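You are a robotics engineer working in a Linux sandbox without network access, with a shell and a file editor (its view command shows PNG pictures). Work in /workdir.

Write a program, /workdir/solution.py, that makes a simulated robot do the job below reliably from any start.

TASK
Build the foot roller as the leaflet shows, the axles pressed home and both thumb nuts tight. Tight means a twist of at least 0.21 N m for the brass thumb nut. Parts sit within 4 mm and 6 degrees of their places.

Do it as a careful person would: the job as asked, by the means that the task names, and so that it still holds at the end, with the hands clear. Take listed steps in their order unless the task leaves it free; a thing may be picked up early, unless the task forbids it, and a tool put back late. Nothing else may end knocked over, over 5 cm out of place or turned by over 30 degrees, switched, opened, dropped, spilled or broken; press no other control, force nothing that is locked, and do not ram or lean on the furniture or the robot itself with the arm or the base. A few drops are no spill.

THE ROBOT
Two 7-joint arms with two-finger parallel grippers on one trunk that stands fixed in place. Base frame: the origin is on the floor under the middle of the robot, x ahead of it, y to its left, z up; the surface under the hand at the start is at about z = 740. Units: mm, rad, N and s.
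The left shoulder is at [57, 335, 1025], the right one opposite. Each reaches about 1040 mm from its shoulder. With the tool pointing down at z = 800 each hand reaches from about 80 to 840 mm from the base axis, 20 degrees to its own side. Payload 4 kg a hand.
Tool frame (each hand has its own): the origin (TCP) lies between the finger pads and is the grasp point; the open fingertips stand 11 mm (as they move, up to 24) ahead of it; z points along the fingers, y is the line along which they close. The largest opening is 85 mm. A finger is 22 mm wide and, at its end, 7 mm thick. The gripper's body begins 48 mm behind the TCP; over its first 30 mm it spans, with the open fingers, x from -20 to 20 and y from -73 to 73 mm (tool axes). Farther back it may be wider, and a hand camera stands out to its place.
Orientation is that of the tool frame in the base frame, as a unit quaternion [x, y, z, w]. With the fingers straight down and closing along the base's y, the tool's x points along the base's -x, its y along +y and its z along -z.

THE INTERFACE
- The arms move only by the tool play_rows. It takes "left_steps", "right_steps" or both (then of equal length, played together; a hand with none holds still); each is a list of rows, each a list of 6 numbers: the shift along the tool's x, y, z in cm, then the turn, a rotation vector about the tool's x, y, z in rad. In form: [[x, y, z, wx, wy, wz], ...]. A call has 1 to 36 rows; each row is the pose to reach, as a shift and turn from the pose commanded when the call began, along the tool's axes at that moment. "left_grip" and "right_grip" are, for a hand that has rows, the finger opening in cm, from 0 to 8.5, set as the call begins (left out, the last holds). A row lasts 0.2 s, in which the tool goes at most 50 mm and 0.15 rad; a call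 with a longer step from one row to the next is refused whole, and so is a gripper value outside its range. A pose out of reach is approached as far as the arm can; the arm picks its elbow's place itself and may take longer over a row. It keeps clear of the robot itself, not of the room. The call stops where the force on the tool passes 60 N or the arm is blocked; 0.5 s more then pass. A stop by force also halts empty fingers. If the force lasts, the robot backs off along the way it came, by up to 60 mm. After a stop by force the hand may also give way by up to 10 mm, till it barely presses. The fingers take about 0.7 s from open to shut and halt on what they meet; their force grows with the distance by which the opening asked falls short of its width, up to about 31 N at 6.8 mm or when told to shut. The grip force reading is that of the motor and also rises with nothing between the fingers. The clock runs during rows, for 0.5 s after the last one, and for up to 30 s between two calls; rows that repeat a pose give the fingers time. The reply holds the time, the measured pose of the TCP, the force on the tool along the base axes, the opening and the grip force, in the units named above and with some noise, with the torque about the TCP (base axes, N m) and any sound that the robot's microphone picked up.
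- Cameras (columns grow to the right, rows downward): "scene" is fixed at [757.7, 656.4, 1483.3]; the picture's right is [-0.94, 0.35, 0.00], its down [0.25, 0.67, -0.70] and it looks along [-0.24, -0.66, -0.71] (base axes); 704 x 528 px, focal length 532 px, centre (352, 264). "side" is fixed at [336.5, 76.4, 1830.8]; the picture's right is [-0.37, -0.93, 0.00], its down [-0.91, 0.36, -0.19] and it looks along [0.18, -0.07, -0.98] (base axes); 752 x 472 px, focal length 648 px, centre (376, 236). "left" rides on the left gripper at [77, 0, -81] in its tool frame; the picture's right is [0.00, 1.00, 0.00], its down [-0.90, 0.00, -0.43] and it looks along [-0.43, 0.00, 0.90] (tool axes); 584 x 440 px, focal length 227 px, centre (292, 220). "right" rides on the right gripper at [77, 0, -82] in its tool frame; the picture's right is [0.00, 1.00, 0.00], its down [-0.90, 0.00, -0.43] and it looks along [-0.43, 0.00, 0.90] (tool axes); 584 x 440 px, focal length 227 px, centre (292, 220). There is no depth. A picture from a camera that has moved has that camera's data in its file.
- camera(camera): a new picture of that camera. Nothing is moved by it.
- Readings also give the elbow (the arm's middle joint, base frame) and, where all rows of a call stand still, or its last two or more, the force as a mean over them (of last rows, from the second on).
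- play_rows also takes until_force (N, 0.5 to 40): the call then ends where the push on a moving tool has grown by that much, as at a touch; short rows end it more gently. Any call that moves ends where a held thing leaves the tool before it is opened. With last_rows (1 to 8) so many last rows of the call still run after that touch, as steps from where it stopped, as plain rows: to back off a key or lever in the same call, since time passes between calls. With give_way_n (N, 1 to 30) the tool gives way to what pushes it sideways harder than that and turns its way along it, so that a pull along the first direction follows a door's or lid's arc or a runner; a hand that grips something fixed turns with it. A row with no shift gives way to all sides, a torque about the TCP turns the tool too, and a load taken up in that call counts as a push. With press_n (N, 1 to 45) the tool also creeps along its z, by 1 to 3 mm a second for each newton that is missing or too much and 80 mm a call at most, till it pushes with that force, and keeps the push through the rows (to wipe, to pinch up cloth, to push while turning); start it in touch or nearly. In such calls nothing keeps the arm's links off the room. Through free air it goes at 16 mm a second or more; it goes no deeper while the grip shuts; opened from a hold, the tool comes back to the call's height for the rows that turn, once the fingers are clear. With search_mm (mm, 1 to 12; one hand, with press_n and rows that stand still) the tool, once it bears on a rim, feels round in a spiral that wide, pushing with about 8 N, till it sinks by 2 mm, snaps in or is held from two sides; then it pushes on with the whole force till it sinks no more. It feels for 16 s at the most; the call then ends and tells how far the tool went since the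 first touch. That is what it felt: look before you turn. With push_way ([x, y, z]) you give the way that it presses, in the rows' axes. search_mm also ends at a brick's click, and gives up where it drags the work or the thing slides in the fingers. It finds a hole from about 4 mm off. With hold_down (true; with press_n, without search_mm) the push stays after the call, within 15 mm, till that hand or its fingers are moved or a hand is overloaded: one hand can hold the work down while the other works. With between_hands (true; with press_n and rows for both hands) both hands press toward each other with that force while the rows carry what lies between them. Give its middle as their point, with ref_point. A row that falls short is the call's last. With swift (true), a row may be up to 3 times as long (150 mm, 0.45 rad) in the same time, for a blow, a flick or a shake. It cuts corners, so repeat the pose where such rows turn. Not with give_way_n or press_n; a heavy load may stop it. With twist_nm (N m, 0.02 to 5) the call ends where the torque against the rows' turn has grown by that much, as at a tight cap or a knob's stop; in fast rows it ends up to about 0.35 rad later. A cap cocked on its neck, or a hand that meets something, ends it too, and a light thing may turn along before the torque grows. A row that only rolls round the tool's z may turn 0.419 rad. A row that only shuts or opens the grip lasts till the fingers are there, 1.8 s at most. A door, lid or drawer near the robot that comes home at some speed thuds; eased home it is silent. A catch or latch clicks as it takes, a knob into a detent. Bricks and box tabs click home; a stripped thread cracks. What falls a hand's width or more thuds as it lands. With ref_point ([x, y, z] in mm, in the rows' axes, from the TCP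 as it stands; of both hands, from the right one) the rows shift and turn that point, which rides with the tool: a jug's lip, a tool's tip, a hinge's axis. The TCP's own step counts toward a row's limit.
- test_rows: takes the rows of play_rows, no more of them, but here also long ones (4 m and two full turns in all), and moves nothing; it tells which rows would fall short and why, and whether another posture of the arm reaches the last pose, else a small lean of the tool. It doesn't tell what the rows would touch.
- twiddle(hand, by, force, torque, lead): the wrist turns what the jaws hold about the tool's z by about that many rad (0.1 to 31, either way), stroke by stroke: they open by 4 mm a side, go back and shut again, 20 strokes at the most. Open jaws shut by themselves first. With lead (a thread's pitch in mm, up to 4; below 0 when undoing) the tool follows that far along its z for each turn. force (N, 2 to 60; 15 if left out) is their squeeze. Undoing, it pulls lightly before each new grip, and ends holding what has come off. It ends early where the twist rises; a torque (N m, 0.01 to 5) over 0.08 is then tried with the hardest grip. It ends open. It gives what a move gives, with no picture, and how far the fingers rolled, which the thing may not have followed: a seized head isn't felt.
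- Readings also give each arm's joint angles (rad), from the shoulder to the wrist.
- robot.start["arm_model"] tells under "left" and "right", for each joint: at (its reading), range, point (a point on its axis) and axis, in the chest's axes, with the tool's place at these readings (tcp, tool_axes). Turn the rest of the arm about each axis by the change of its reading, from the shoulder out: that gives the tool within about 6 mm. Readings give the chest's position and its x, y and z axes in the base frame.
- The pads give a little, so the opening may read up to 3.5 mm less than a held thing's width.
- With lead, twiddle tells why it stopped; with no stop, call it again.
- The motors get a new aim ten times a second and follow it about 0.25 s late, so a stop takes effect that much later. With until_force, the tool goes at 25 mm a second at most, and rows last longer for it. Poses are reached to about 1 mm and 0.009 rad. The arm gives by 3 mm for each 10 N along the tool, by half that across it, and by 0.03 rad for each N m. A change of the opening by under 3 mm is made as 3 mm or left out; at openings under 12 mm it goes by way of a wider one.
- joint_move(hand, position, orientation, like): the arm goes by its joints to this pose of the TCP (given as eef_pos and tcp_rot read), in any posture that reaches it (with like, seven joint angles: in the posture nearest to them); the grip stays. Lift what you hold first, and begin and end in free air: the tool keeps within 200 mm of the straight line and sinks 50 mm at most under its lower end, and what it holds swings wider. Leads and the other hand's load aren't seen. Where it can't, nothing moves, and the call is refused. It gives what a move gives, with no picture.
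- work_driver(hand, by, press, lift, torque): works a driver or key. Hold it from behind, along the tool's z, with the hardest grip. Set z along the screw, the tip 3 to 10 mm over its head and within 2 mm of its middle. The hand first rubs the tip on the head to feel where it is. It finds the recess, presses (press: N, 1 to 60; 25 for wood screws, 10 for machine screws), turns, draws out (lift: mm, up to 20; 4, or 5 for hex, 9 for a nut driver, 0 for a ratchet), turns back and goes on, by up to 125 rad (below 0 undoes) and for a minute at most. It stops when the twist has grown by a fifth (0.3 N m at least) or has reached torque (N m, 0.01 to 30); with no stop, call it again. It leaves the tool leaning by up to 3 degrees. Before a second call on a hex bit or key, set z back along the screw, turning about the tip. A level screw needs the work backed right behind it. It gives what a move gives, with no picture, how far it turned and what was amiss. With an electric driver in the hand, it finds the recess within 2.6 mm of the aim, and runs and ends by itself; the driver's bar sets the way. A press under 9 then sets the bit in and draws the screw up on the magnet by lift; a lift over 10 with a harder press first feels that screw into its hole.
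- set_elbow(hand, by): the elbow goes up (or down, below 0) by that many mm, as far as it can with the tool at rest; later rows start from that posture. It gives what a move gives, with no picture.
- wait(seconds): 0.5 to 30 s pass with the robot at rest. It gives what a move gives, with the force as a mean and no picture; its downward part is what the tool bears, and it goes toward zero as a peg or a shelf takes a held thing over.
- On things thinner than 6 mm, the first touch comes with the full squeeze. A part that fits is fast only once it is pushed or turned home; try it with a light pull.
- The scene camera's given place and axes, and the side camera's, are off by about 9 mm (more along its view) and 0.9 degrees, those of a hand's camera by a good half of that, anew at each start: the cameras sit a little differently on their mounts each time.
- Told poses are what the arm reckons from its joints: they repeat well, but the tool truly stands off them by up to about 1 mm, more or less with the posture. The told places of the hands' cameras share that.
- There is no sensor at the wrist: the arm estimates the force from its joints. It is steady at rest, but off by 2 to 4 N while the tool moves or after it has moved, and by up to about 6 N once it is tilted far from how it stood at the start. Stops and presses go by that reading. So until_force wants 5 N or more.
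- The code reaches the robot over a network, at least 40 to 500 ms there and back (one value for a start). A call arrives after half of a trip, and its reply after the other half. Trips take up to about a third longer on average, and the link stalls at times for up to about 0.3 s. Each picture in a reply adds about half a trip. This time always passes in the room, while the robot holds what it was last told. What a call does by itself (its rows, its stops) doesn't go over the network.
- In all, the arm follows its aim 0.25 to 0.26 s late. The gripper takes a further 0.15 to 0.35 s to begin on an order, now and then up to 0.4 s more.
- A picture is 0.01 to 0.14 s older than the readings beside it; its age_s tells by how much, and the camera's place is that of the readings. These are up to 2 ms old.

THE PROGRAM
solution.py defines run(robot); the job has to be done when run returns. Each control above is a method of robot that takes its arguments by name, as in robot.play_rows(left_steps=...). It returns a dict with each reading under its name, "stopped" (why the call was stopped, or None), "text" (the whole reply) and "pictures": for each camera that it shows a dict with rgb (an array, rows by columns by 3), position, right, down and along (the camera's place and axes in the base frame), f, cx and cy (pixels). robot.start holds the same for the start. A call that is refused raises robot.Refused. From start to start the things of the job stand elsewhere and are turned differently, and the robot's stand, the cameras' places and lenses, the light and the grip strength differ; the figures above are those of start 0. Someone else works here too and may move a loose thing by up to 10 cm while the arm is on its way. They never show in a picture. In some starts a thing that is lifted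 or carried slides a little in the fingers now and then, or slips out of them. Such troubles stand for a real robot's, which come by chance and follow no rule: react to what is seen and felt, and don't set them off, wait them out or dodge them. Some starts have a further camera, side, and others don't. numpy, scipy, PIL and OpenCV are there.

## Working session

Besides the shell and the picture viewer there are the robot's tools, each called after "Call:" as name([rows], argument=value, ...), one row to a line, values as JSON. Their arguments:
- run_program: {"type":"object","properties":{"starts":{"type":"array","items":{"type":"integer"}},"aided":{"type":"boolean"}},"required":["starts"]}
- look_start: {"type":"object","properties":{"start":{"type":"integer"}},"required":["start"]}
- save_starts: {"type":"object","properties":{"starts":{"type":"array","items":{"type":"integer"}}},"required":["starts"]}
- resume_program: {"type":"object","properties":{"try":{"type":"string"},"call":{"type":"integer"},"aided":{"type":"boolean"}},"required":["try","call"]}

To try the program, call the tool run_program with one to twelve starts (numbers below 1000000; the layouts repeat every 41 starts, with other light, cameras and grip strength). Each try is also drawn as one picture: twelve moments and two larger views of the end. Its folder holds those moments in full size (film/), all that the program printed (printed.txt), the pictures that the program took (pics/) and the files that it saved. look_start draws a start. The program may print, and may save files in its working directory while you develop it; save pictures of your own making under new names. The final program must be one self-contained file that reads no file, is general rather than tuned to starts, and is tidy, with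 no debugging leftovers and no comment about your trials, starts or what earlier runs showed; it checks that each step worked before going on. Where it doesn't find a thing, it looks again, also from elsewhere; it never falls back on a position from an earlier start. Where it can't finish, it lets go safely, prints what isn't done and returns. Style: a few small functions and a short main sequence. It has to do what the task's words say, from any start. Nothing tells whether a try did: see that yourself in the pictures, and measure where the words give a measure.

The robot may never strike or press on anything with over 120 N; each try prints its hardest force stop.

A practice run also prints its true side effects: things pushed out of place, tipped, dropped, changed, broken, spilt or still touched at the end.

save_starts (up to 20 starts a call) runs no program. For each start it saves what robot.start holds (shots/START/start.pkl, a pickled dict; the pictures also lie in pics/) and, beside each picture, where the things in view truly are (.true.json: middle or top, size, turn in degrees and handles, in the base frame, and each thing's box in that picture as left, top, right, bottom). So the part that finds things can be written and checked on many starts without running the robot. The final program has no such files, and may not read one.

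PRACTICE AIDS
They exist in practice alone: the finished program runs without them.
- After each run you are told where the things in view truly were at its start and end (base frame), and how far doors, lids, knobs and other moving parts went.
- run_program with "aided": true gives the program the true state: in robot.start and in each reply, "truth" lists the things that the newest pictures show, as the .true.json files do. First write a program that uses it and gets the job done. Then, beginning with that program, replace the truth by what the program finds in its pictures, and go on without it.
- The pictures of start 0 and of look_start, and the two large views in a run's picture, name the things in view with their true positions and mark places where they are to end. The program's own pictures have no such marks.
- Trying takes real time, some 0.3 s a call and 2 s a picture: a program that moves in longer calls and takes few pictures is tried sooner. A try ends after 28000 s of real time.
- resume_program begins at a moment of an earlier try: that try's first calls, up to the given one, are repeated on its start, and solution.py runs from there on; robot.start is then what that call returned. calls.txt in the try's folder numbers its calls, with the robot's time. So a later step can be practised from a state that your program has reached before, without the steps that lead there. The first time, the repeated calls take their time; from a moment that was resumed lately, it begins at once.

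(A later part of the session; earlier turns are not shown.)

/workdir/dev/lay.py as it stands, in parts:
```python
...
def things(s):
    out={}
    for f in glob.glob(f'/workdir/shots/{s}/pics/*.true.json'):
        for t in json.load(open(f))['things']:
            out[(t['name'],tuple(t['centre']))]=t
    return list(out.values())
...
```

```bash
cd /workdir && cat src/h_job.py src/z_main.py
```

```text
# ---------------------------------------------------------------- the job

class Job:
    """The two hands at work on the table."""

    def __init__(self, robot):
        readings = dict(robot.start)
        self.hands, self.world = [Hand(robot, side, readings) for side in SHOULDER], World()

    # ---- getting about and looking

    def travel(self, hand, point, heading, lean, **options):
        """Takes the hand to this pose over everything on the table, with the other hand out of the way."""
        for other in self.hands:
            if other is not hand:
                other.park()
        hand.rise()
        start, end = np.r_[hand.point, hand.heading, hand.lean], np.r_[point, heading, lean]
        body = np.concatenate([pose[:3] + gripper_points(85) @ tool_axes(*pose[3:]).T
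                               for pose in np.linspace(start, end, 9)[1:-1]])
        if lifts(body, self.world.pieces({"leaflet"}), [20])[0] > 0:
            middle = (start + end) / 2
            nearer = SHOULDER[hand.side] + 480 * unit(bearing(hand.side, middle))
            hand.move(at_height(nearer, max(start[2], end[2])), *middle[3:], rest=0)
        hand.move(point, heading, lean, **options)
        hand.raise_elbow()

    def overlook(self, hand, shift=0.0):
        """Four pictures of the hand's side of the table."""
        pictures = []
        for radius, outward, lean in ((330, 0.0, 0.12), (570, 0.0, 0.26), (600, -0.5, 0.26), (430, -0.66, 0.09)):
            self.travel(hand, *hand.stand(radius - 100 * shift, outward - 0.3 * shift, 1045), lean,
                        grip=None if hand.load else 85)
            pictures.append(hand.look())
        return pictures

    def calibrate(self, hand, overview):
        """Finds how the camera truly sits on the hand, from turning it over the nearest board."""
        boards = [thing for thing in self.world.things if thing.kind in ("frame", "bar")]
        if not boards:
            raise Trouble("no board is in sight")
        board = min(boards, key=lambda board: flat(board.at - SHOULDER[hand.side]) + 80 * (board.kind == "frame"))
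        outward, pictures = bearing(hand.side, board.at), []
        radius = np.clip(flat(board.at - SHOULDER[hand.side]), 340, 620)
        for turn, lean, back in ((-2.3, 0, 0), (0, 0, 0), (0, 0.4, 80), (2.3, 0, 0)):
            point = at_height(SHOULDER[hand.side] + (radius - back) * unit(outward), 945)
            self.travel(hand, point, outward + turn, lean, rest=2)
            pictures.append(hand.look())
        blockers = [piece for piece in self.world.pieces({"frame", "holder"}) if piece.is_round]
        for reaches in ((16, 10, 6, 3, 2, 2), (30, 22, 16, 10, 6, 3, 2, 2), (8, 8, 6, 4, 3, 2, 2)):
            hand.mount[:], trial = 0, replace(board)
            fit(trial, overview + pictures, blockers, reaches, hand.mount)
            matched, seen = fit(trial, pictures, blockers, [2])
            if matched > max(150, 0.8 * seen):
                return pictures
        hand.mount[:] = 0
        raise Trouble(f"the {hand.side} camera's pictures do not agree")

    def survey(self, shift=0.0):
        """Looks the whole table over, calibrating the cameras the first time."""
        views = {hand: self.overlook(hand, shift) for hand in sorted(self.hands, key=lambda hand: hand.parked)}
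        pictures = sum(views.values(), [])
        self.world.read_large_things(pictures)
        for hand in reversed(views):
            if not hand.mount.any():
                pictures += self.calibrate(hand, views[hand])
        self.world.read_large_things(pictures)
        self.world.read_small_things(pictures)

    def sight(self, picture, part):
        """The loose part, exactly where this picture shows it."""
        if part.kind in BORE:
            found = fit_bore(part, picture)
        else:
            board = self.world.one("holder") if part.kind == "axle" else part
            found = refit(board, picture, [piece for piece in self.world.pieces() if piece.is_round])
        if not found:
            if part.kind in BORE:
                self.world.forget(part)
                self.world.read_small_things([picture], part.at)
            raise Moved(f"the {part.kind} is not where it was")
        return min(self.world.loose(part.kind), key=lambda other: flat(other.at - part.at))

    def sight_frame(self, hand, picture):
        """Finds the frame's exact place, by its board or by the bar on it."""
        frame = self.world.one("frame")
        board = self.world.seat("bar", 0) if self.world.count("bar") else replace(frame)
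        blockers = [piece for piece in self.world.pieces() if piece.top > board.top + 1 and piece.kind != "leaflet"]
        if not refit(board, picture, blockers + ([hand.held] if hand.load else [])):
            raise Trouble("the frame is not where it was")
        frame.at, frame.yaw = at_height(board.at, TABLE), board.yaw

    def sight_load(self, hand, picture):
        """Measures where the part sits in the fingers. Returns how far off the expected place it is."""
        part, expected = hand.held, hand.held
        if part.kind == "axle":
            return 0.0
        if not (fit_bore(part, picture, 6) if part.kind in BORE else refit(part, picture, [])):
            return np.inf
        hand.load.foot, hand.load.yaw = hand.axes.T @ (part.at - hand.point), part.yaw - hand.heading
        return flat(part.at - expected.at)

    # ---- taking and leaving parts

    def pick(self, hand, part, stance):
        """Comes down in two steps, looking again after each, and grips the part."""
        heading, lean, width = stance.heading, stance.lean, part.size[1]
        offset = tool_axes(heading, lean) @ foot_in_hand(part.kind, lean)
        self.travel(hand, at_height(part.at - offset, TRAVEL + 27), heading, lean, grip=width + 14)
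        picture = hand.look()
        self.world.read_small_things([picture], part.at)
        part = self.sight(picture, part)
        if not self.world.stance(hand.side, part, lean, headings=[heading]):
            raise Moved(f"there is no room beside the {part.kind}")
        if part.kind != "axle":
            hand.move(part.at - offset + (part.size[2] - GRIP_HEIGHT[part.kind] + 10) * UP, heading, lean)
            part = self.sight(hand.look(), part)
        if not part.is_round:
            heading += wrap(part.yaw - heading, np.pi)
        if hand.feel(part.at - offset, heading, lean):
            raise Moved(f"the fingers met something beside the {part.kind}")
        if not width - 6 < hand.grip(0) < width + 3:
            hand.grip(width + 14)
            raise Moved(f"the fingers did not shut on the {part.kind}")
        hand.load = Load(part.kind, hand.axes.T @ (part.at - hand.point) * [1, 0, 1])
        self.world.forget(part)
        hand.load.sound = self.sight_load(hand, hand.look()) < 4
        hand.rise()

    def over(self, hand, place, stance, height):
        """The pose that holds the load at this height over a place."""
        heading = stance.heading
        if not place.is_round:
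            heading += wrap(place.yaw - hand.load.yaw - heading, np.pi)
        return at_height(place.at, height) - tool_axes(heading, stance.lean) @ hand.load.foot, heading, stance.lean

    def put_down(self, hand, place, stance):
        self.travel(hand, *self.over(hand, place, stance, TRAVEL), rest=0)
        hand.move(*self.over(hand, place, stance, TABLE + 65), rest=0)
        hand.feel(*self.over(hand, place, stance, TABLE + 12))
        hand.feel(*self.over(hand, place, stance, TABLE - 12), step=2)
        hand.let_go()
        self.world.things.append(place)
        hand.rise()

    def lower_onto(self, hand, place, stance, rim, bottom):
        """Lowers the load past the rim that it has to enter, feeling round for the way in if it rests on it."""
        hand.move(*self.over(hand, place, stance, rim + 5), step=25)
        touched = hand.feel(*self.over(hand, place, stance, rim - 4), step=2)
        for _ in range(3):
            if touched:
                hand.press(12, search_mm=5)
            here = replace(place, at=hand.held.at)
            touched = hand.feel(*self.over(hand, here, stance, bottom), step=5 if here.at[2] > bottom + 15 else 2)
            if hand.held.at[2] < max(bottom, place.at[2]) + 3 or not touched:
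                return
        hand.rise()
        hand.load.sound = False
        raise Trouble(f"the {place.kind} does not go onto its seat")

    def mount(self, hand, seat, stance):
        """Brings the load to its seat on the frame and leaves it there."""
        kind, frame = hand.load.kind, self.world.one("frame")
        place = self.world.seat(kind, seat)
        if kind == "bar":
            aside = min((frame.place(0, across) for across in (-110, 110)), key=lambda at: flat(at - SHOULDER[hand.side]))
            place = replace(place, at=aside)
        self.travel(hand, *self.over(hand, place, stance, TRAVEL))
        picture = hand.look()
        self.sight_frame(hand, picture)
        shift = self.sight_load(hand, picture)
        if shift > 1.5:
            print('SHIFT', kind, shift)
        place = self.world.seat(kind, seat)
        hand.move(*self.over(hand, place, stance, TRAVEL), rest=0) if flat(hand.held.at - place.at) > 4 else None
        {"axle": self.mount_axle, "bar": self.mount_bar, "nut": self.mount_nut}.get(kind, self.mount_roller)(
            hand, seat, place, stance)
        frame.parts.append(Thing(kind, [seat * PITCH, 0, place.at[2] - TABLE]))
        hand.rise()
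        hand.look()

    def mount_axle(self, hand, seat, place, stance):
        hand.heard = ""
        self.lower_onto(hand, place, stance, self.world.one("frame").top, AXLE_FOOT - 2)
        axle = replace(place, at=at_height(hand.held.at, AXLE_FOOT))
        if "snap" not in hand.heard:
            hand.feel(*self.over(hand, axle, stance, AXLE_FOOT - 9), step=1, force=24)
        hand.let_go()
        if "snap" not in hand.heard:
            edge = np.array([-10.5 * np.sign(stance.lean), 0, fingertip(0)])
            tcp = at_height(axle.at, axle.top) - tool_axes(stance.heading, stance.lean) @ edge
            hand.move(at_height(hand.point, tcp[2] + 8), rest=0)
            hand.move(tcp + 8 * UP, stance.heading, stance.lean, rest=4, grip=0)
            hand.feel(tcp - 5 * UP, step=2)
            hand.press(45, 2.0)
            if "snap" not in hand.heard:
                print("An axle took 45 N without a snap.")

    def mount_roller(self, hand, seat, place, stance):
        rod_top = POST_TOP if abs(seat) == 2 else AXLE_FOOT + SIZE["axle"][2]
        self.lower_onto(hand, place, stance, rod_top, place.at[2] + max(stance.fall, 2))
        hand.let_go()

    def mount_bar(self, hand, seat, place, stance):
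        self.lower_onto(hand, place, stance, POST_TOP, BAR_FOOT - 3)
        hand.let_go()

    def mount_nut(self, hand, seat, place, stance):
        self.lower_onto(hand, replace(place, at=at_height(place.at, POST_TOP - 5)), stance, POST_TOP, POST_TOP - 9)
        load, hand.load = hand.load, None
        for _ in range(7):
            reply = hand.call("twiddle", hand=hand.side, by=31, lead=1.0, torque=0.33)
            if reply["stopped"]:
                break
        print('nut', reply["stopped"], (hand.point + hand.axes @ load.foot)[2] - place.at[2])

    # ---- choosing

    def seatings(self, kind, seats, hands, leans):
        """The best seat and stance there for each hand and lean that has one."""
        best = {}
        for seat, hand, lean in itertools.product(seats, hands, leans):
            place = self.world.seat(kind, seat)
            if kind == "axle":
                place.at[2] -= 9
            stance = self.world.stance(hand.side, place, lean, 72 if kind in ROLLERS else 0)
            if stance and (kind not in ("bar", "nut") or lean == 0):
                if (hand, lean) not in best or stance.cost < best[hand, lean][1].cost:
                    best[hand, lean] = seat, stance
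        return best

    def fetch(self, parts, onward):
        """Picks the part that is easiest to bring on."""
        options = []
        for part, hand, lean in itertools.product(parts, self.hands, LEANS):
            direct = (hand, lean) in onward
            bound = 2 * lean ** 2 + (onward[hand, lean][1].cost if direct else 4) + 0.3 * hand.parked
            if (direct or part.kind != "axle") and (part.is_round or lean == 0) and all(bound < o[0] for o in options):
                stance = self.world.stance(hand.side, part, lean)
                if stance:
                    options.append((bound - 2 * lean ** 2 + stance.cost, hand, part, stance))
        if not options:
            raise Trouble("no such part is within reach" if parts else "no such part is in sight")
        self.pick(*min(options, key=lambda option: option[0])[1:])

    def set_aside(self, hand, suits):
        """Stands the load on the first free spot that suits."""
        lean = min(LEANS, key=lambda lean: abs(lean - hand.lean))
        for place in self.world.free_spots(hand.held):
            if suits(place) and (stance := self.world.stance(hand.side, place, lean)):
                return self.put_down(hand, place, stance)
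        raise Trouble(f"there is no free spot for the {hand.load.kind}")

    def advance(self, kind, seats):
        """One stage in the way of a part: into a hand, onto its seat, or to a better spot."""
        hand = next((hand for hand in self.hands if hand.load), None)
        onward = self.seatings(kind, seats, self.hands, LEANS)
        if not onward:
            raise Trouble(f"no hand has room at the {kind}'s seat")
        if not hand:
            return self.fetch(self.world.loose(kind), onward)
        way = hand, min(LEANS, key=lambda lean: abs(lean - hand.lean))
        if way in onward and (hand.load.sound or kind == "axle"):
            self.mount(hand, *onward[way])
        else:
            self.set_aside(hand, lambda place: any(self.world.stance(h.side, place, lean) for h, lean in onward))

    def fit_parts(self, kind, seats, each):
        """Fits so many parts of this kind on each of these seats, looking again after any trouble."""
        troubles = 0
        while open_seats := [seat for seat in seats if self.world.count(kind, seat) < each]:
            try:
                self.advance(kind, open_seats)
            except Trouble as trouble:
                troubles += 1
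                print(f"Trouble: {trouble}.")
                if troubles > 6:
                    raise
                if not (isinstance(trouble, Moved) and kind in BORE and self.world.loose(kind)):
                    self.survey(troubles % 3 / 2)

    def make_room(self, shift=0.0):
        """Moves the bar and the nuts if they would be hemmed in by the built frame, or by its shift."""
        frame, later = self.world.one("frame"), World()
        later.inside = self.world.inside

        def free(part, leans=(0.0,)):
            length, width = (260, 52) if part.is_round else (224, 36)
            built = Thing("frame", frame.place(shift / 2), frame.yaw, (length + abs(shift), width, 146))
            later.things = self.world.pieces({"leaflet", "holder"}) + [built]
            line = np.linspace(part.place(-part.size[0] / 2), part.place(part.size[0] / 2), 12)
            return (built.distance(line).min() > part.size[1] / 2 + 35 * bool(shift)
                    and any(later.stance(hand.side, part, lean) for hand in self.hands for lean in leans))

        for part in self.world.loose("bar") + self.world.loose("nut"):
            if not free(part, LEANS if part.is_round else (0.0,)):
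                self.fetch([part], {})
                self.set_aside(next(hand for hand in self.hands if hand.load), free)

    def draw_frame_near(self):
        """Pulls the frame along its length till upright hands reach both studs and its middle."""
        frame, home = self.world.one("frame"), self.world.one("frame").at
        for shift in sorted(np.arange(-240, 241, 20), key=abs):
            frame.at = home + shift * unit(frame.yaw)
            wanted = [self.seatings(kind, [seat], self.hands, [0.0]) for kind, seat in (("bar", 0), ("nut", -2), ("nut", 2))]
            end = int(2 * np.sign(shift))
            handle = Thing("pale", frame.place(end * PITCH, up=frame.size[2] + SIZE["pale"][2]))
            frame.at = home
            if all(wanted):
                break
        else:
            raise Trouble("the frame is out of reach")
        if not shift:
            return
        self.make_room(shift)
        grip = replace(handle, at=handle.at - shift * unit(frame.yaw))
        ways = [(stance, hand) for hand in self.hands if (stance := self.world.stance(hand.side, grip, 0.0))]
        if not ways:
            raise Trouble("no hand reaches the frame")
        stance, hand = min(ways, key=lambda way: way[0].cost)
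        offset = tool_axes(stance.heading, 0) @ foot_in_hand("pale", 0)
        self.travel(hand, at_height(grip.at - offset, TRAVEL + 27), stance.heading, 0.0, grip=49)
        self.sight_frame(hand, hand.look())
        if hand.feel(at_height(frame.place(end * PITCH), grip.at[2]) - offset) or hand.grip(0) < 29:
            raise Trouble("the fingers did not get hold of the frame")
        start = hand.point
        hand.feel(start + shift * unit(frame.yaw), force=25)
        frame.at = at_height(frame.at + hand.point - start, TABLE)
        hand.let_go()
        hand.rise()
        self.sight_frame(hand, hand.look())


STEPS = (  # the leaflet's steps: kind of part, seats, parts on each seat
    ("axle", (-1, 0, 1), 1), ("pale", (-2, 2), 2), ("dark", (-1, 1), 2), ("red", (0,), 3),
    ("bar", (0,), 1), ("nut", (-2, 2), 1),
)


def run(robot):
    job = Job(robot)
    try:
        for hand in job.hands:
            hand.move(at_height(hand.point, 1060), rest=0)
        job.survey()
        job.make_room()
        for kind, seats, each in STEPS:
            if kind == "bar":
                job.draw_frame_near()
            job.fit_parts(kind, seats, each)
        print("The foot roller is built.")
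    except Trouble as trouble:
        print(f"Stopped: {trouble}.")
    for hand in job.hands:
        hand.park()
```

```bash
cd /workdir && cat dev/off.py dev/mock.py dev/hooks.py dev/mk.sh dev/lg.py dev/t8.py; ls runs; ls runs/012* | head -40; nproc; free -g
```

```text
"""offline helpers: load the sources and a run's pictures"""
import sys,glob,pickle,json,os,re
sys.path.insert(0,'/workdir/dev')
exec(''.join(open(f).read() for f in sorted(glob.glob('/workdir/src/*.py'))),globals())
from lay import things as truth_of
np.set_printoptions(precision=2,suppress=True,linewidth=200)
def load(run,live=False):
    run=glob.glob(f'/workdir/runs/{run}')[0]
    rec=pickle.load(open(run+'/rec.pkl','rb'))
    files=[f for f in sorted(glob.glob(run+'/pics/*.png'),key=lambda f:int(os.path.basename(f).split('_')[0])) if not os.path.basename(f).startswith('000') and ('left' in f or 'right' in f)]
    files=files[len(files)-len(rec):]
    mounts={'left':np.zeros(6),'right':np.zeros(6)}; out=[]
    for i,(r,f) in enumerate(zip(rec,files)):
        shot=dict(r['shot'],rgb=cv2.imread(f)[:,:,::-1])
        p=Picture(shot,mounts[r['side']],r['tcp'],r['axes'],r['opening']); p.side=r['side']; p.tag=r['tag']; p.truth=r['truth']; p.index=i; p.rec=r; out.append(p)
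        if live: mounts[r['side']][:]=r['mount']
    return out,mounts
def bgr(p): return np.ascontiguousarray(p.rgb[:,:,::-1].astype(np.uint8))
def sheet(ims,cols,name='v.jpg'):
    ims=list(ims)
    while len(ims)%cols: ims.append(np.zeros_like(ims[0]))
    cv2.imwrite('/workdir/dev/'+name,np.vstack([np.hstack(ims[i:i+cols]) for i in range(0,len(ims),cols)]),[1,90])
COL={'table':(120,60,0),'grey':(130,130,130),'paper':(255,255,255),'wood':(90,180,255),'red':(0,0,255),'dark':(140,0,140),'brass':(0,255,0)}
def classes(p):
    o=np.zeros(p.rgb.shape,np.uint8)
    for k,c in COL.items(): o[p.mask(k)>0]=c
    o[p.open_view<.5]//=3
    return o
def calibrated(s):
    """survey pictures of run 007 with calibrated mounts (cached)"""
    P,m=load(f'007_start{s}'); f=f'/workdir/dev/cal{s}.pkl'
    if not os.path.exists(f):
        B=find_boards(P[:4]+P[10:14],['frame','bar'])
        for side,o in (('left',0),('right',10)):
            b=min(B,key=lambda b:flat(b.at-SHOULDER[side])); c=Thing(b.kind,b.at,b.yaw)
            fit_board(c,P[o:o+10],m[side],reaches=(16,10,6,3,2,2))
        pickle.dump(m,open(f,'wb'))
        P,m=load(f'007_start{s}')
    for k,v in pickle.load(open(f,'rb')).items(): m[k][:]=v
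    return P
def ray(p,px):
    og,ax=p.camera(); d=ax@np.r_[(np.array(px,float)-p.middle)/p.focal,1]; return og,d/np.linalg.norm(d)
def meet(*rays):
    A=sum(np.eye(3)-np.outer(d,d) for o,d in rays); return np.linalg.solve(A,sum((np.eye(3)-np.outer(d,d))@o for o,d in rays))
"""kinematic mock: checks the planner over the true layouts"""
import sys; sys.path.insert(0,'/workdir/dev')
from off import *
import off, time, io, contextlib
KIND={'foot roller frame':'frame','wooden side bar':'bar','pale ribbed roller':'pale','dark knobbed roller':'dark','red fluted roller':'red','brass thumb nut':'nut'}
class Refused(Exception): pass
class Robot:
    Refused=Refused
    def __init__(s):
        s.p={'left':np.array([415.,196,1085]),'right':np.array([415.,-200,1085])}
        s.R={k:tool_axes(np.pi,0) for k in s.p}; s.h={'left':-np.pi,'right':np.pi}; s.o={k:85. for k in s.p}; s.t=0; s.n=0; s.job=None; s.log=[]
        s.start=s.reply()
    def reply(s,**k):
        r=dict(stopped=None,clock=s.t,**k)
        for d in s.p:
            r[d+'_eef_pos']=s.p[d].copy(); r[d+'_tcp_rot']=Rotation.from_matrix(s.R[d]).as_quat(); r[d+'_opening']=s.o[d]
            r[d+'_joint angles']=[0]*6+[(s.h[d]-bearing(d,s.p[d]))*(-1 if d=='left' else 1)]; r[d+'_elbow']=SHOULDER[d]+UP*400
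            r[d+'_contact_force']=np.zeros(3)
        return r
    def play_rows(s,**k):
        d='left' if 'left_steps' in k else 'right'; rows=np.array(k[d+'_steps']); assert len(rows)<=36,len(rows)
        p0,R0=s.p[d].copy(),s.R[d].copy(); s.n+=1; s.t+=1.0
        hand=[h for h in s.job.hands if h.side==d][0]
        if d+'_grip' in k:
            g=k[d+'_grip']*10; assert 0<=g<=85
            s.o[d]=g if g else s.width
        for r in rows:
            p=p0+R0@r[:3]*10; R=R0@Rotation.from_rotvec(r[3:]).as_matrix()
            step=np.linalg.norm(p-s.p[d]); assert step<=50,step
            assert Rotation.from_matrix(s.R[d].T@R).magnitude()<=0.15
            s.h[d]+=wrap(np.arctan2(R[0,1],-R[1,1])-s.h[d]); s.p[d],s.R[d]=p,R; s.t+=max(.2,step/25*('until_force' in k))
            lean=np.arctan2(R[2,0],-R[2,2]); w=p-WRIST_TO_TCP*R[:,2]
            if np.linalg.norm(w-SHOULDER[d])>UPPER_ARM+FOREARM-3: s.log.append(f'far{d[0]}{p.round()}')
            if abs(s.h[d]-bearing(d,p))>2.95 and s.n>8: s.log.append(f'roll{d[0]}{s.h[d]-bearing(d,p):.2f}')
        return s.reply(heard='snap' if k.get('until_force')==24 else None)
    def camera(s,camera): s.t+=.6; return s.reply()
    def twiddle(s,**k): s.t+=150; r=s.reply(); r['stopped']='the twist at the wrist rose to the torque asked for'; return r
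    def set_elbow(s,**k): return s.reply()
def world_of(w,n):
    T=truth_of(n); w.things=[]
    for t in T:
        at=np.r_[t['centre'][:2],TABLE]; k=KIND.get(t['name'])
        if k: w.things.append(Thing(k,at,np.radians(t['yaw']) if k in('frame','bar') else 0))
    ax=np.array([t['centre'] for t in T if 'axle' in t['name']]); c=ax.mean(0); d=max(ax-c,key=flat)
    w.things.append(Thing('holder',at_height(c,TABLE),np.arctan2(d[1],d[0]),parts=[Thing(kind,[seat*SOCKET_PITCH,0,up]) for seat in(-1,0,1) for kind,up in(('socket',0),('axle',6))]))
    w.one('frame').parts=[Thing('post',[s*PITCH,0,0]) for s in(-2,2)]
    pts=np.concatenate([t.corners() for t in w.things]); top=np.zeros(GRID.shape[:2],np.uint8)
    cv2.fillConvexPoly(top,cv2.convexHull(np.array([cell_of(p)[::-1] for p in pts],np.int32)),1); top=cv2.dilate(top,np.ones((30,30),np.uint8))
    w.inside=CELL*(cv2.distanceTransform(top,cv2.DIST_L2,5)-cv2.distanceTransform(1-top,cv2.DIST_L2,5))
    while len(w.loose('nut'))<2: w.things.append(w.free_spots(Thing('nut',[0,0,TABLE]))[len(w.loose('nut'))]); 
def trial(n):
    rb=Robot(); init=Job.__init__; ev=[]
    class J(Job):
        def __init__(s,r): super().__init__(r); rb.job=s
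        def survey(s,*a):
            if s.world.inside is None:
                for h in s.hands: s.overlook(h)
                world_of(s.world,n); s.world.read_small_things=lambda *a,**k:None
            else: ev.append('SURVEY')
        def sight(s,p,part): rb.width=part.size[1]; return part
        def sight_frame(s,h,p): rb.width=35
        def sight_load(s,h,p): return 0.
        def pick(s,h,part,st): ev.append(f'{h.side[0]}{part.kind[0]}'+(f'~{st.lean}' if st.lean else '')); super().pick(h,part,st)
        def put_down(s,*a): ev.append('DOWN'); super().put_down(*a)
        def mount(s,h,seat,st): ev[-1]+=(f'v{st.fall:.0f}' if st.fall else '')+(f'!{st.cost:.1f}' if st.cost>1 else ''); super().mount(h,seat,st)
        def draw_frame_near(s):
            a=s.world.one('frame').at.copy(); super().draw_frame_near(); d=flat(s.world.one('frame').at-a)
            if d: ev.append(f'DRAG{d:.0f}')
    G=run.__globals__; old=G['Job']; G['Job']=J; look=Hand.look; Hand.look=lambda s:s.call('camera',camera=s.side) and None
    t=time.time(); out=io.StringIO()
    try:
        with contextlib.redirect_stdout(out): run(rb)
    finally: G['Job']=old; Hand.look=look
    lines=[l for l in out.getvalue().split('\n') if l and not l.startswith('nut')]
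    print(n,f'cpu{time.time()-t:.0f} sim{rb.t:.0f} n{rb.n}',' '.join(ev),list(dict.fromkeys(lines)),rb.log[:3],flush=True)
if __name__=='__main__':
    for n in map(int,sys.argv[1:]) if sys.argv[1:] else range(40): trial(n)

# ======== development hooks (not part of the final program)
import pickle as _pickle, time as _time
_REC=[]; _look=Hand.look; _call=Hand.call; _N=[0]
def _look2(self):
    p=_look(self); s=self.readings['pictures'][self.side]
    import inspect
    _REC.append(dict(shot={k:v for k,v in s.items() if k!='rgb'},side=self.side,mount=self.mount.copy(),tcp=p.tcp,axes=p.axes,opening=p.opening,call=_N[0],
        tag='/'.join(f.function for f in inspect.stack(0)[1:4]),truth=self.readings.get('truth'),clock=self.readings['clock']))
    p.index=len(_REC)-1
    return p
_LOG=[]
def _call2(self,control,**a):
    import inspect
    r=_call(self,control,**a); _N[0]+=1
    if control!='camera':
        s=self.side; ex={k:v for k,v in r.items() if not (k.startswith(('left_','right_','chest','left joints','right joints')) or k in('text','pictures','truth','clock')) and v}
        _LOG.append(f"{_N[0]} t{r.get('clock')} {s[0]} {'/'.join(f.function for f in inspect.stack(0)[1:6] if f.function not in('play','call','move','run','_run','<module>'))} { {k:v for k,v in a.items() if 'steps' not in k and k!='hand'} } p{r.get(s+'_eef_pos')} h{self.heading:.3f} l{self.lean:.3f} F{r.get(s+'_contact_force')} T{r.get(s+'_wrist_torque')} o{r.get(s+'_opening')} g{r.get(s+'_finger_force')} {ex}")
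    else: _LOG.append(f"{_N[0]} look #{len(_REC)}")
    return r
Hand.look=_look2; Hand.call=_call2
_run=run
def run(robot):
    try: _run(robot)
    finally:
        _pickle.dump(_REC,open('rec.pkl','wb')); open('log.txt','w').write('\n'.join(_LOG))
#!/bin/bash
# mk.sh [main file]  -> solution.py with dev hooks
cat /workdir/src/*.py "$@" /workdir/dev/hooks.py > /workdir/solution.py && python3 -m py_compile /workdir/solution.py && echo ok
import sys,re,glob
def short(l):
    l=re.sub(r", 'stopped in row[^:]*: \"[^\"]*\"","",l); l=re.sub(r"the commanded pose now[^\"']*('s line, as far along as the tool got)?","",l)
    l=l.replace('the force on the tool changed by as much as was asked','FORCE').replace('/fit_parts','').replace('/advance','').replace('glide/','').replace(' {}','').replace('/_run_code','')
    return re.sub(r" T\[[^\]]*\]","",l)[:int(sys.argv[4]) if len(sys.argv)>4 else 230]
L=open(glob.glob(f'/workdir/runs/{sys.argv[1]}')[0]+'/log.txt').read().split('\n')
for l in L[int(sys.argv[2])-1:int(sys.argv[3])]: print(short(l))
import sys; sys.path.insert(0,'dev')
from off import *
ims=[]
for run,at in (('012_start16',(582,98,745)),('012_start36',(512,-248,745)),('012_start36',(663,93,754)),('012_start22',(776,232,757)),('012_start11',(530,-239,757)),('012_start15',(386,484,757))):
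    P,m=load(run,live=True); at=np.array(at,float)
    Q=[p for p in P[-24:] if (np.abs(p.project(at)-p.middle)<[250,180]).all() and p.sample(p.view(),at[None])[0,0]>.5]
    Q=sorted(Q,key=lambda p:np.linalg.norm(p.told_origin-at))
    for p in [Q[i] for i in np.linspace(0,len(Q)*.7,5).astype(int)]:
        c=p.project(at); r=int(90*p.focal/np.linalg.norm(p.told_origin-at))
        im=cv2.getRectSubPix(bgr(p),(2*r,2*r),tuple(map(float,c))); ims.append(cv2.resize(im,(260,260),interpolation=cv2.INTER_CUBIC))
    T=P[-1].truth
sheet(ims,10)
003_start0
004_start0
005_start36
006_start0
006_start10
006_start13
006_start3
006_start34
006_start6
007_start1
007_start2
007_start29
007_start34
007_start6
007_start9
008_start0
009_start0
010_start0
011_start0
012_start0
012_start1
012_start11
012_start15
012_start16
012_start2
012_start22
012_start28
012_start34
012_start36
012_start6
012_start9
runs/012_start0:
calls.txt
film
film.png
log.txt
pics
printed.txt
rec.pkl
solution.py

runs/012_start1:
calls.txt
film
film.png
log.txt
pics
printed.txt
rec.pkl
solution.py

runs/012_start11:
calls.txt
film
film.png
log.txt
pics
printed.txt
rec.pkl
solution.py

runs/012_start15:
calls.txt
film
film.png
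log.txt
pics
printed.txt
rec.pkl
solution.py

2
               total        used        free      shared  buff/cache   available
Mem:               3           0           3           0           0           3
Swap:              0           0           0
```

```bash
cd /workdir && for d in runs/012_*; do echo "== $d $(wc -l < $d/log.txt) $(tail -1 $d/log.txt | cut -c1-20)"; grep -v '^$' $d/printed.txt | cut -c1-150 | head -14; done; cat dev/lay.py; python3 - <<'E'
import sys; sys.path.insert(0,'dev')
from lay import things
for t in things(0): print(t)
E
```

```text
== runs/012_start0 422 423 t814.8 l glide/p
Trouble: the frame is not where it was.
Trouble: the frame is not where it was.
Trouble: the frame is not where it was.
Trouble: the frame is not where it was.
Trouble: the frame is not where it was.
Trouble: the frame is not where it was.
Trouble: the frame is not where it was.
Stopped: the frame is not where it was.
== runs/012_start1 206 207 t415.5 l glide/p
Trouble: the frame is not where it was.
Trouble: the left hand does not get to [ 725.  205. 1023.].
Trouble: the left hand does not get to [ 725.  205. 1023.].
Trouble: the left hand does not get to [ 725.  205. 1023.].
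Trouble: the left hand does not get to [ 725.  205. 1023.].
Trouble: the left hand does not get to [ 725.  206. 1023.].
Trouble: the left hand does not get to [ 725.  205. 1023.].
Stopped: the left hand does not get to [ 725.  205. 1023.].
== runs/012_start11 428 429 t724.6 r glide/p
Trouble: the pale is not where it was.
SHIFT pale 3.492849839314574
Trouble: the dark slipped out of the left hand.
Trouble: the red slipped out of the right hand.
Trouble: the red is not where it was.
Trouble: the red is not where it was.
Trouble: the red is not where it was.
Trouble: the red is not where it was.
Trouble: the red is not where it was.
Trouble: the red is not where it was.
Stopped: the red is not where it was.
== runs/012_start15 329 330 t577.0 l glide/p
Trouble: the dark slipped out of the left hand.
Trouble: the dark is not where it was.
Trouble: the dark is not where it was.
Trouble: the dark is not where it was.
Trouble: the dark is not where it was.
Trouble: the dark is not where it was.
Trouble: the dark is not where it was.
Stopped: the dark is not where it was.
== runs/012_start16 188 189 t351.8 l raise_e
Trouble: the axle slipped out of the left hand.
Trouble: no such part is in sight.
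Trouble: no such part is in sight.
Trouble: no such part is in sight.
Trouble: no such part is in sight.
Trouble: no such part is in sight.
Trouble: no such part is in sight.
Stopped: no such part is in sight.
== runs/012_start2 328 329 t571.4 r glide/p
SHIFT pale 3.7576588456111644
SHIFT dark inf
Trouble: the frame is not where it was.
Trouble: the dark is not where it was.
Trouble: the dark slipped out of the right hand.
Trouble: no such part is in sight.
Trouble: no such part is in sight.
Trouble: no such part is in sight.
Trouble: no such part is in sight.
Stopped: no such part is in sight.
== runs/012_start22 267 268 t464.0 l glide/p
Trouble: the pale slipped out of the left hand.
Trouble: no such part is in sight.
Trouble: no such part is in sight.
Trouble: the pale is not where it was.
Trouble: no such part is in sight.
Trouble: the pale is not where it was.
Trouble: the pale is not where it was.
Stopped: the pale is not where it was.
== runs/012_start28 260 261 t426.9 r raise_e
Trouble: the pale is not where it was.
Trouble: the frame is not where it was.
Trouble: the right hand does not get to [ 758. -229.  955.].
Trouble: the right hand does not get to [ 757. -229.  955.].
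Trouble: the right hand does not get to [ 758. -230.  955.].
Trouble: the right hand does not get to [ 758. -229.  955.].
Trouble: the right hand does not get to [ 757. -229.  955.].
Stopped: the right hand does not get to [ 757. -229.  955.].
== runs/012_start34 334 335 t572.4 r glide/p
SHIFT red 5.946427498927397
Trouble: the frame is not where it was.
Trouble: the frame is not where it was.
Stopped: the bar slipped out of the right hand.
== runs/012_start36 181 182 t330.7 l glide/p
Trouble: the axle slipped out of the right hand.
Trouble: the axle slipped out of the right hand.
Trouble: no such part is in sight.
Trouble: no such part is in sight.
Trouble: no such part is in sight.
Trouble: no such part is in sight.
Trouble: no such part is in sight.
Stopped: no such part is in sight.
== runs/012_start6 184 185 t366.0 l glide/p
Trouble: the axle slipped out of the left hand.
Trouble: no such part is in sight.
Trouble: no such part is in sight.
Trouble: no such part is in sight.
Trouble: no such part is in sight.
Trouble: no such part is in sight.
Trouble: no such part is in sight.
Stopped: no such part is in sight.
== runs/012_start9 419 420 t702.4 r glide/p
SHIFT dark inf
Trouble: the frame is not where it was.
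Trouble: the frame is not where it was.
Trouble: the frame is not where it was.
Trouble: the frame is not where it was.
Trouble: the frame is not where it was.
Trouble: the frame is not where it was.
Trouble: the frame is not where it was.
Stopped: the frame is not where it was.
import pickle, numpy as np, json, glob
def things(s):
    out={}
    for f in glob.glob(f'/workdir/shots/{s}/pics/*.true.json'):
        for t in json.load(open(f))['things']:
            out[(t['name'],tuple(t['centre']))]=t
    return list(out.values())
if __name__=='__main__':
    names=set()
    for s in range(40):
        T=things(s)
        for t in T: names.add((t['name'],tuple(t['size']),tuple(t['foot_top_z'])))
        f=lambda n:[(int(t['centre'][0]),int(t['centre'][1]),int(t['yaw'])) for t in T if n in t['name']]
        print(s,'F',f('frame'),'B',f('bar'),'A',[a[:2] for a in f('axle')],'n',len(T))
    for n in sorted(names): print(n)
    for n in ['pale','dark','red','axle','frame','bar']:
        P=np.array([t['centre'] for s in range(40) for t in things(s) if n in t['name']]); print(n,P.min(0),P.max(0))
{'name': 'foot roller frame', 'centre': [487.0, 1.0, 817.0], 'size': [260.0, 64.0, 155.0], 'yaw': -107.0, 'tilt': 0, 'foot_top_z': [740.0, 895.0], 'box': [67, 158, 261, 252]}
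{'name': 'wooden side bar', 'centre': [363.0, -111.0, 748.0], 'size': [260.0, 52.0, 16.0], 'yaw': 81.0, 'tilt': 0, 'foot_top_z': [740.0, 756.0], 'box': [14, 93, 190, 154]}
{'name': 'pale ribbed roller', 'centre': [609.0, 52.0, 767.0], 'size': [35.0, 33.0, 54.0], 'yaw': -127.0, 'tilt': 0, 'foot_top_z': [740.0, 794.0], 'box': [210, 241, 234, 270]}
{'name': 'pale ribbed roller', 'centre': [502.0, 328.0, 767.0], 'size': [35.0, 33.0, 54.0], 'yaw': 54.0, 'tilt': 0, 'foot_top_z': [740.0, 794.0], 'box': [350, 194, 377, 222]}
{'name': 'pale ribbed roller', 'centre': [673.0, 326.0, 767.0], 'size': [35.0, 33.0, 54.0], 'yaw': 53.0, 'tilt': 0, 'foot_top_z': [740.0, 794.0], 'box': [341, 266, 363, 294]}
{'name': 'pale ribbed roller', 'centre': [609.0, 229.0, 767.0], 'size': [35.0, 33.0, 54.0], 'yaw': -156.0, 'tilt': 0, 'foot_top_z': [740.0, 794.0], 'box': [299, 241, 318, 270]}
{'name': 'dark knobbed roller', 'centre': [466.0, 186.0, 767.0], 'size': [35.0, 33.0, 54.0], 'yaw': 87.0, 'tilt': 0, 'foot_top_z': [740.0, 794.0], 'box': [276, 175, 297, 202]}
{'name': 'dark knobbed roller', 'centre': [513.0, 254.0, 767.0], 'size': [35.0, 33.0, 54.0], 'yaw': -154.0, 'tilt': 0, 'foot_top_z': [740.0, 794.0], 'box': [313, 199, 335, 227]}
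{'name': 'dark knobbed roller', 'centre': [701.0, 84.0, 767.0], 'size': [35.0, 33.0, 54.0], 'yaw': -153.0, 'tilt': 0, 'foot_top_z': [740.0, 794.0], 'box': [231, 276, 251, 304]}
{'name': 'dark knobbed roller', 'centre': [603.0, 145.0, 767.0], 'size': [35.0, 33.0, 54.0], 'yaw': 145.0, 'tilt': 0, 'foot_top_z': [740.0, 794.0], 'box': [257, 239, 276, 267]}
{'name': 'red fluted roller', 'centre': [569.0, -152.0, 758.0], 'size': [35.0, 33.0, 36.0], 'yaw': -162.0, 'tilt': 0, 'foot_top_z': [740.0, 776.0], 'box': [105, 224, 134, 247]}
{'name': 'red fluted roller', 'centre': [348.0, -344.0, 758.0], 'size': [35.0, 33.0, 36.0], 'yaw': -153.0, 'tilt': 0, 'foot_top_z': [740.0, 776.0]}
{'name': 'red fluted roller', 'centre': [411.0, -243.0, 758.0], 'size': [35.0, 33.0, 36.0], 'yaw': -20.0, 'tilt': 0, 'foot_top_z': [740.0, 776.0], 'box': [15, 144, 57, 167]}
{'name': 'steel axle', 'centre': [591.0, -322.0, 812.0], 'size': [10.0, 10.0, 133.0], 'yaw': 172.0, 'tilt': 0, 'foot_top_z': [746.0, 879.0], 'box': [0, 246, 37, 269]}
{'name': 'steel axle', 'centre': [585.0, -372.0, 812.0], 'size': [10.0, 10.0, 133.0], 'yaw': 172.0, 'tilt': 0, 'foot_top_z': [746.0, 879.0], 'box': [0, 243, 10, 252]}
{'name': 'steel axle', 'centre': [578.0, -421.0, 812.0], 'size': [10.0, 10.0, 133.0], 'yaw': 172.0, 'tilt': 0, 'foot_top_z': [746.0, 879.0]}
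```

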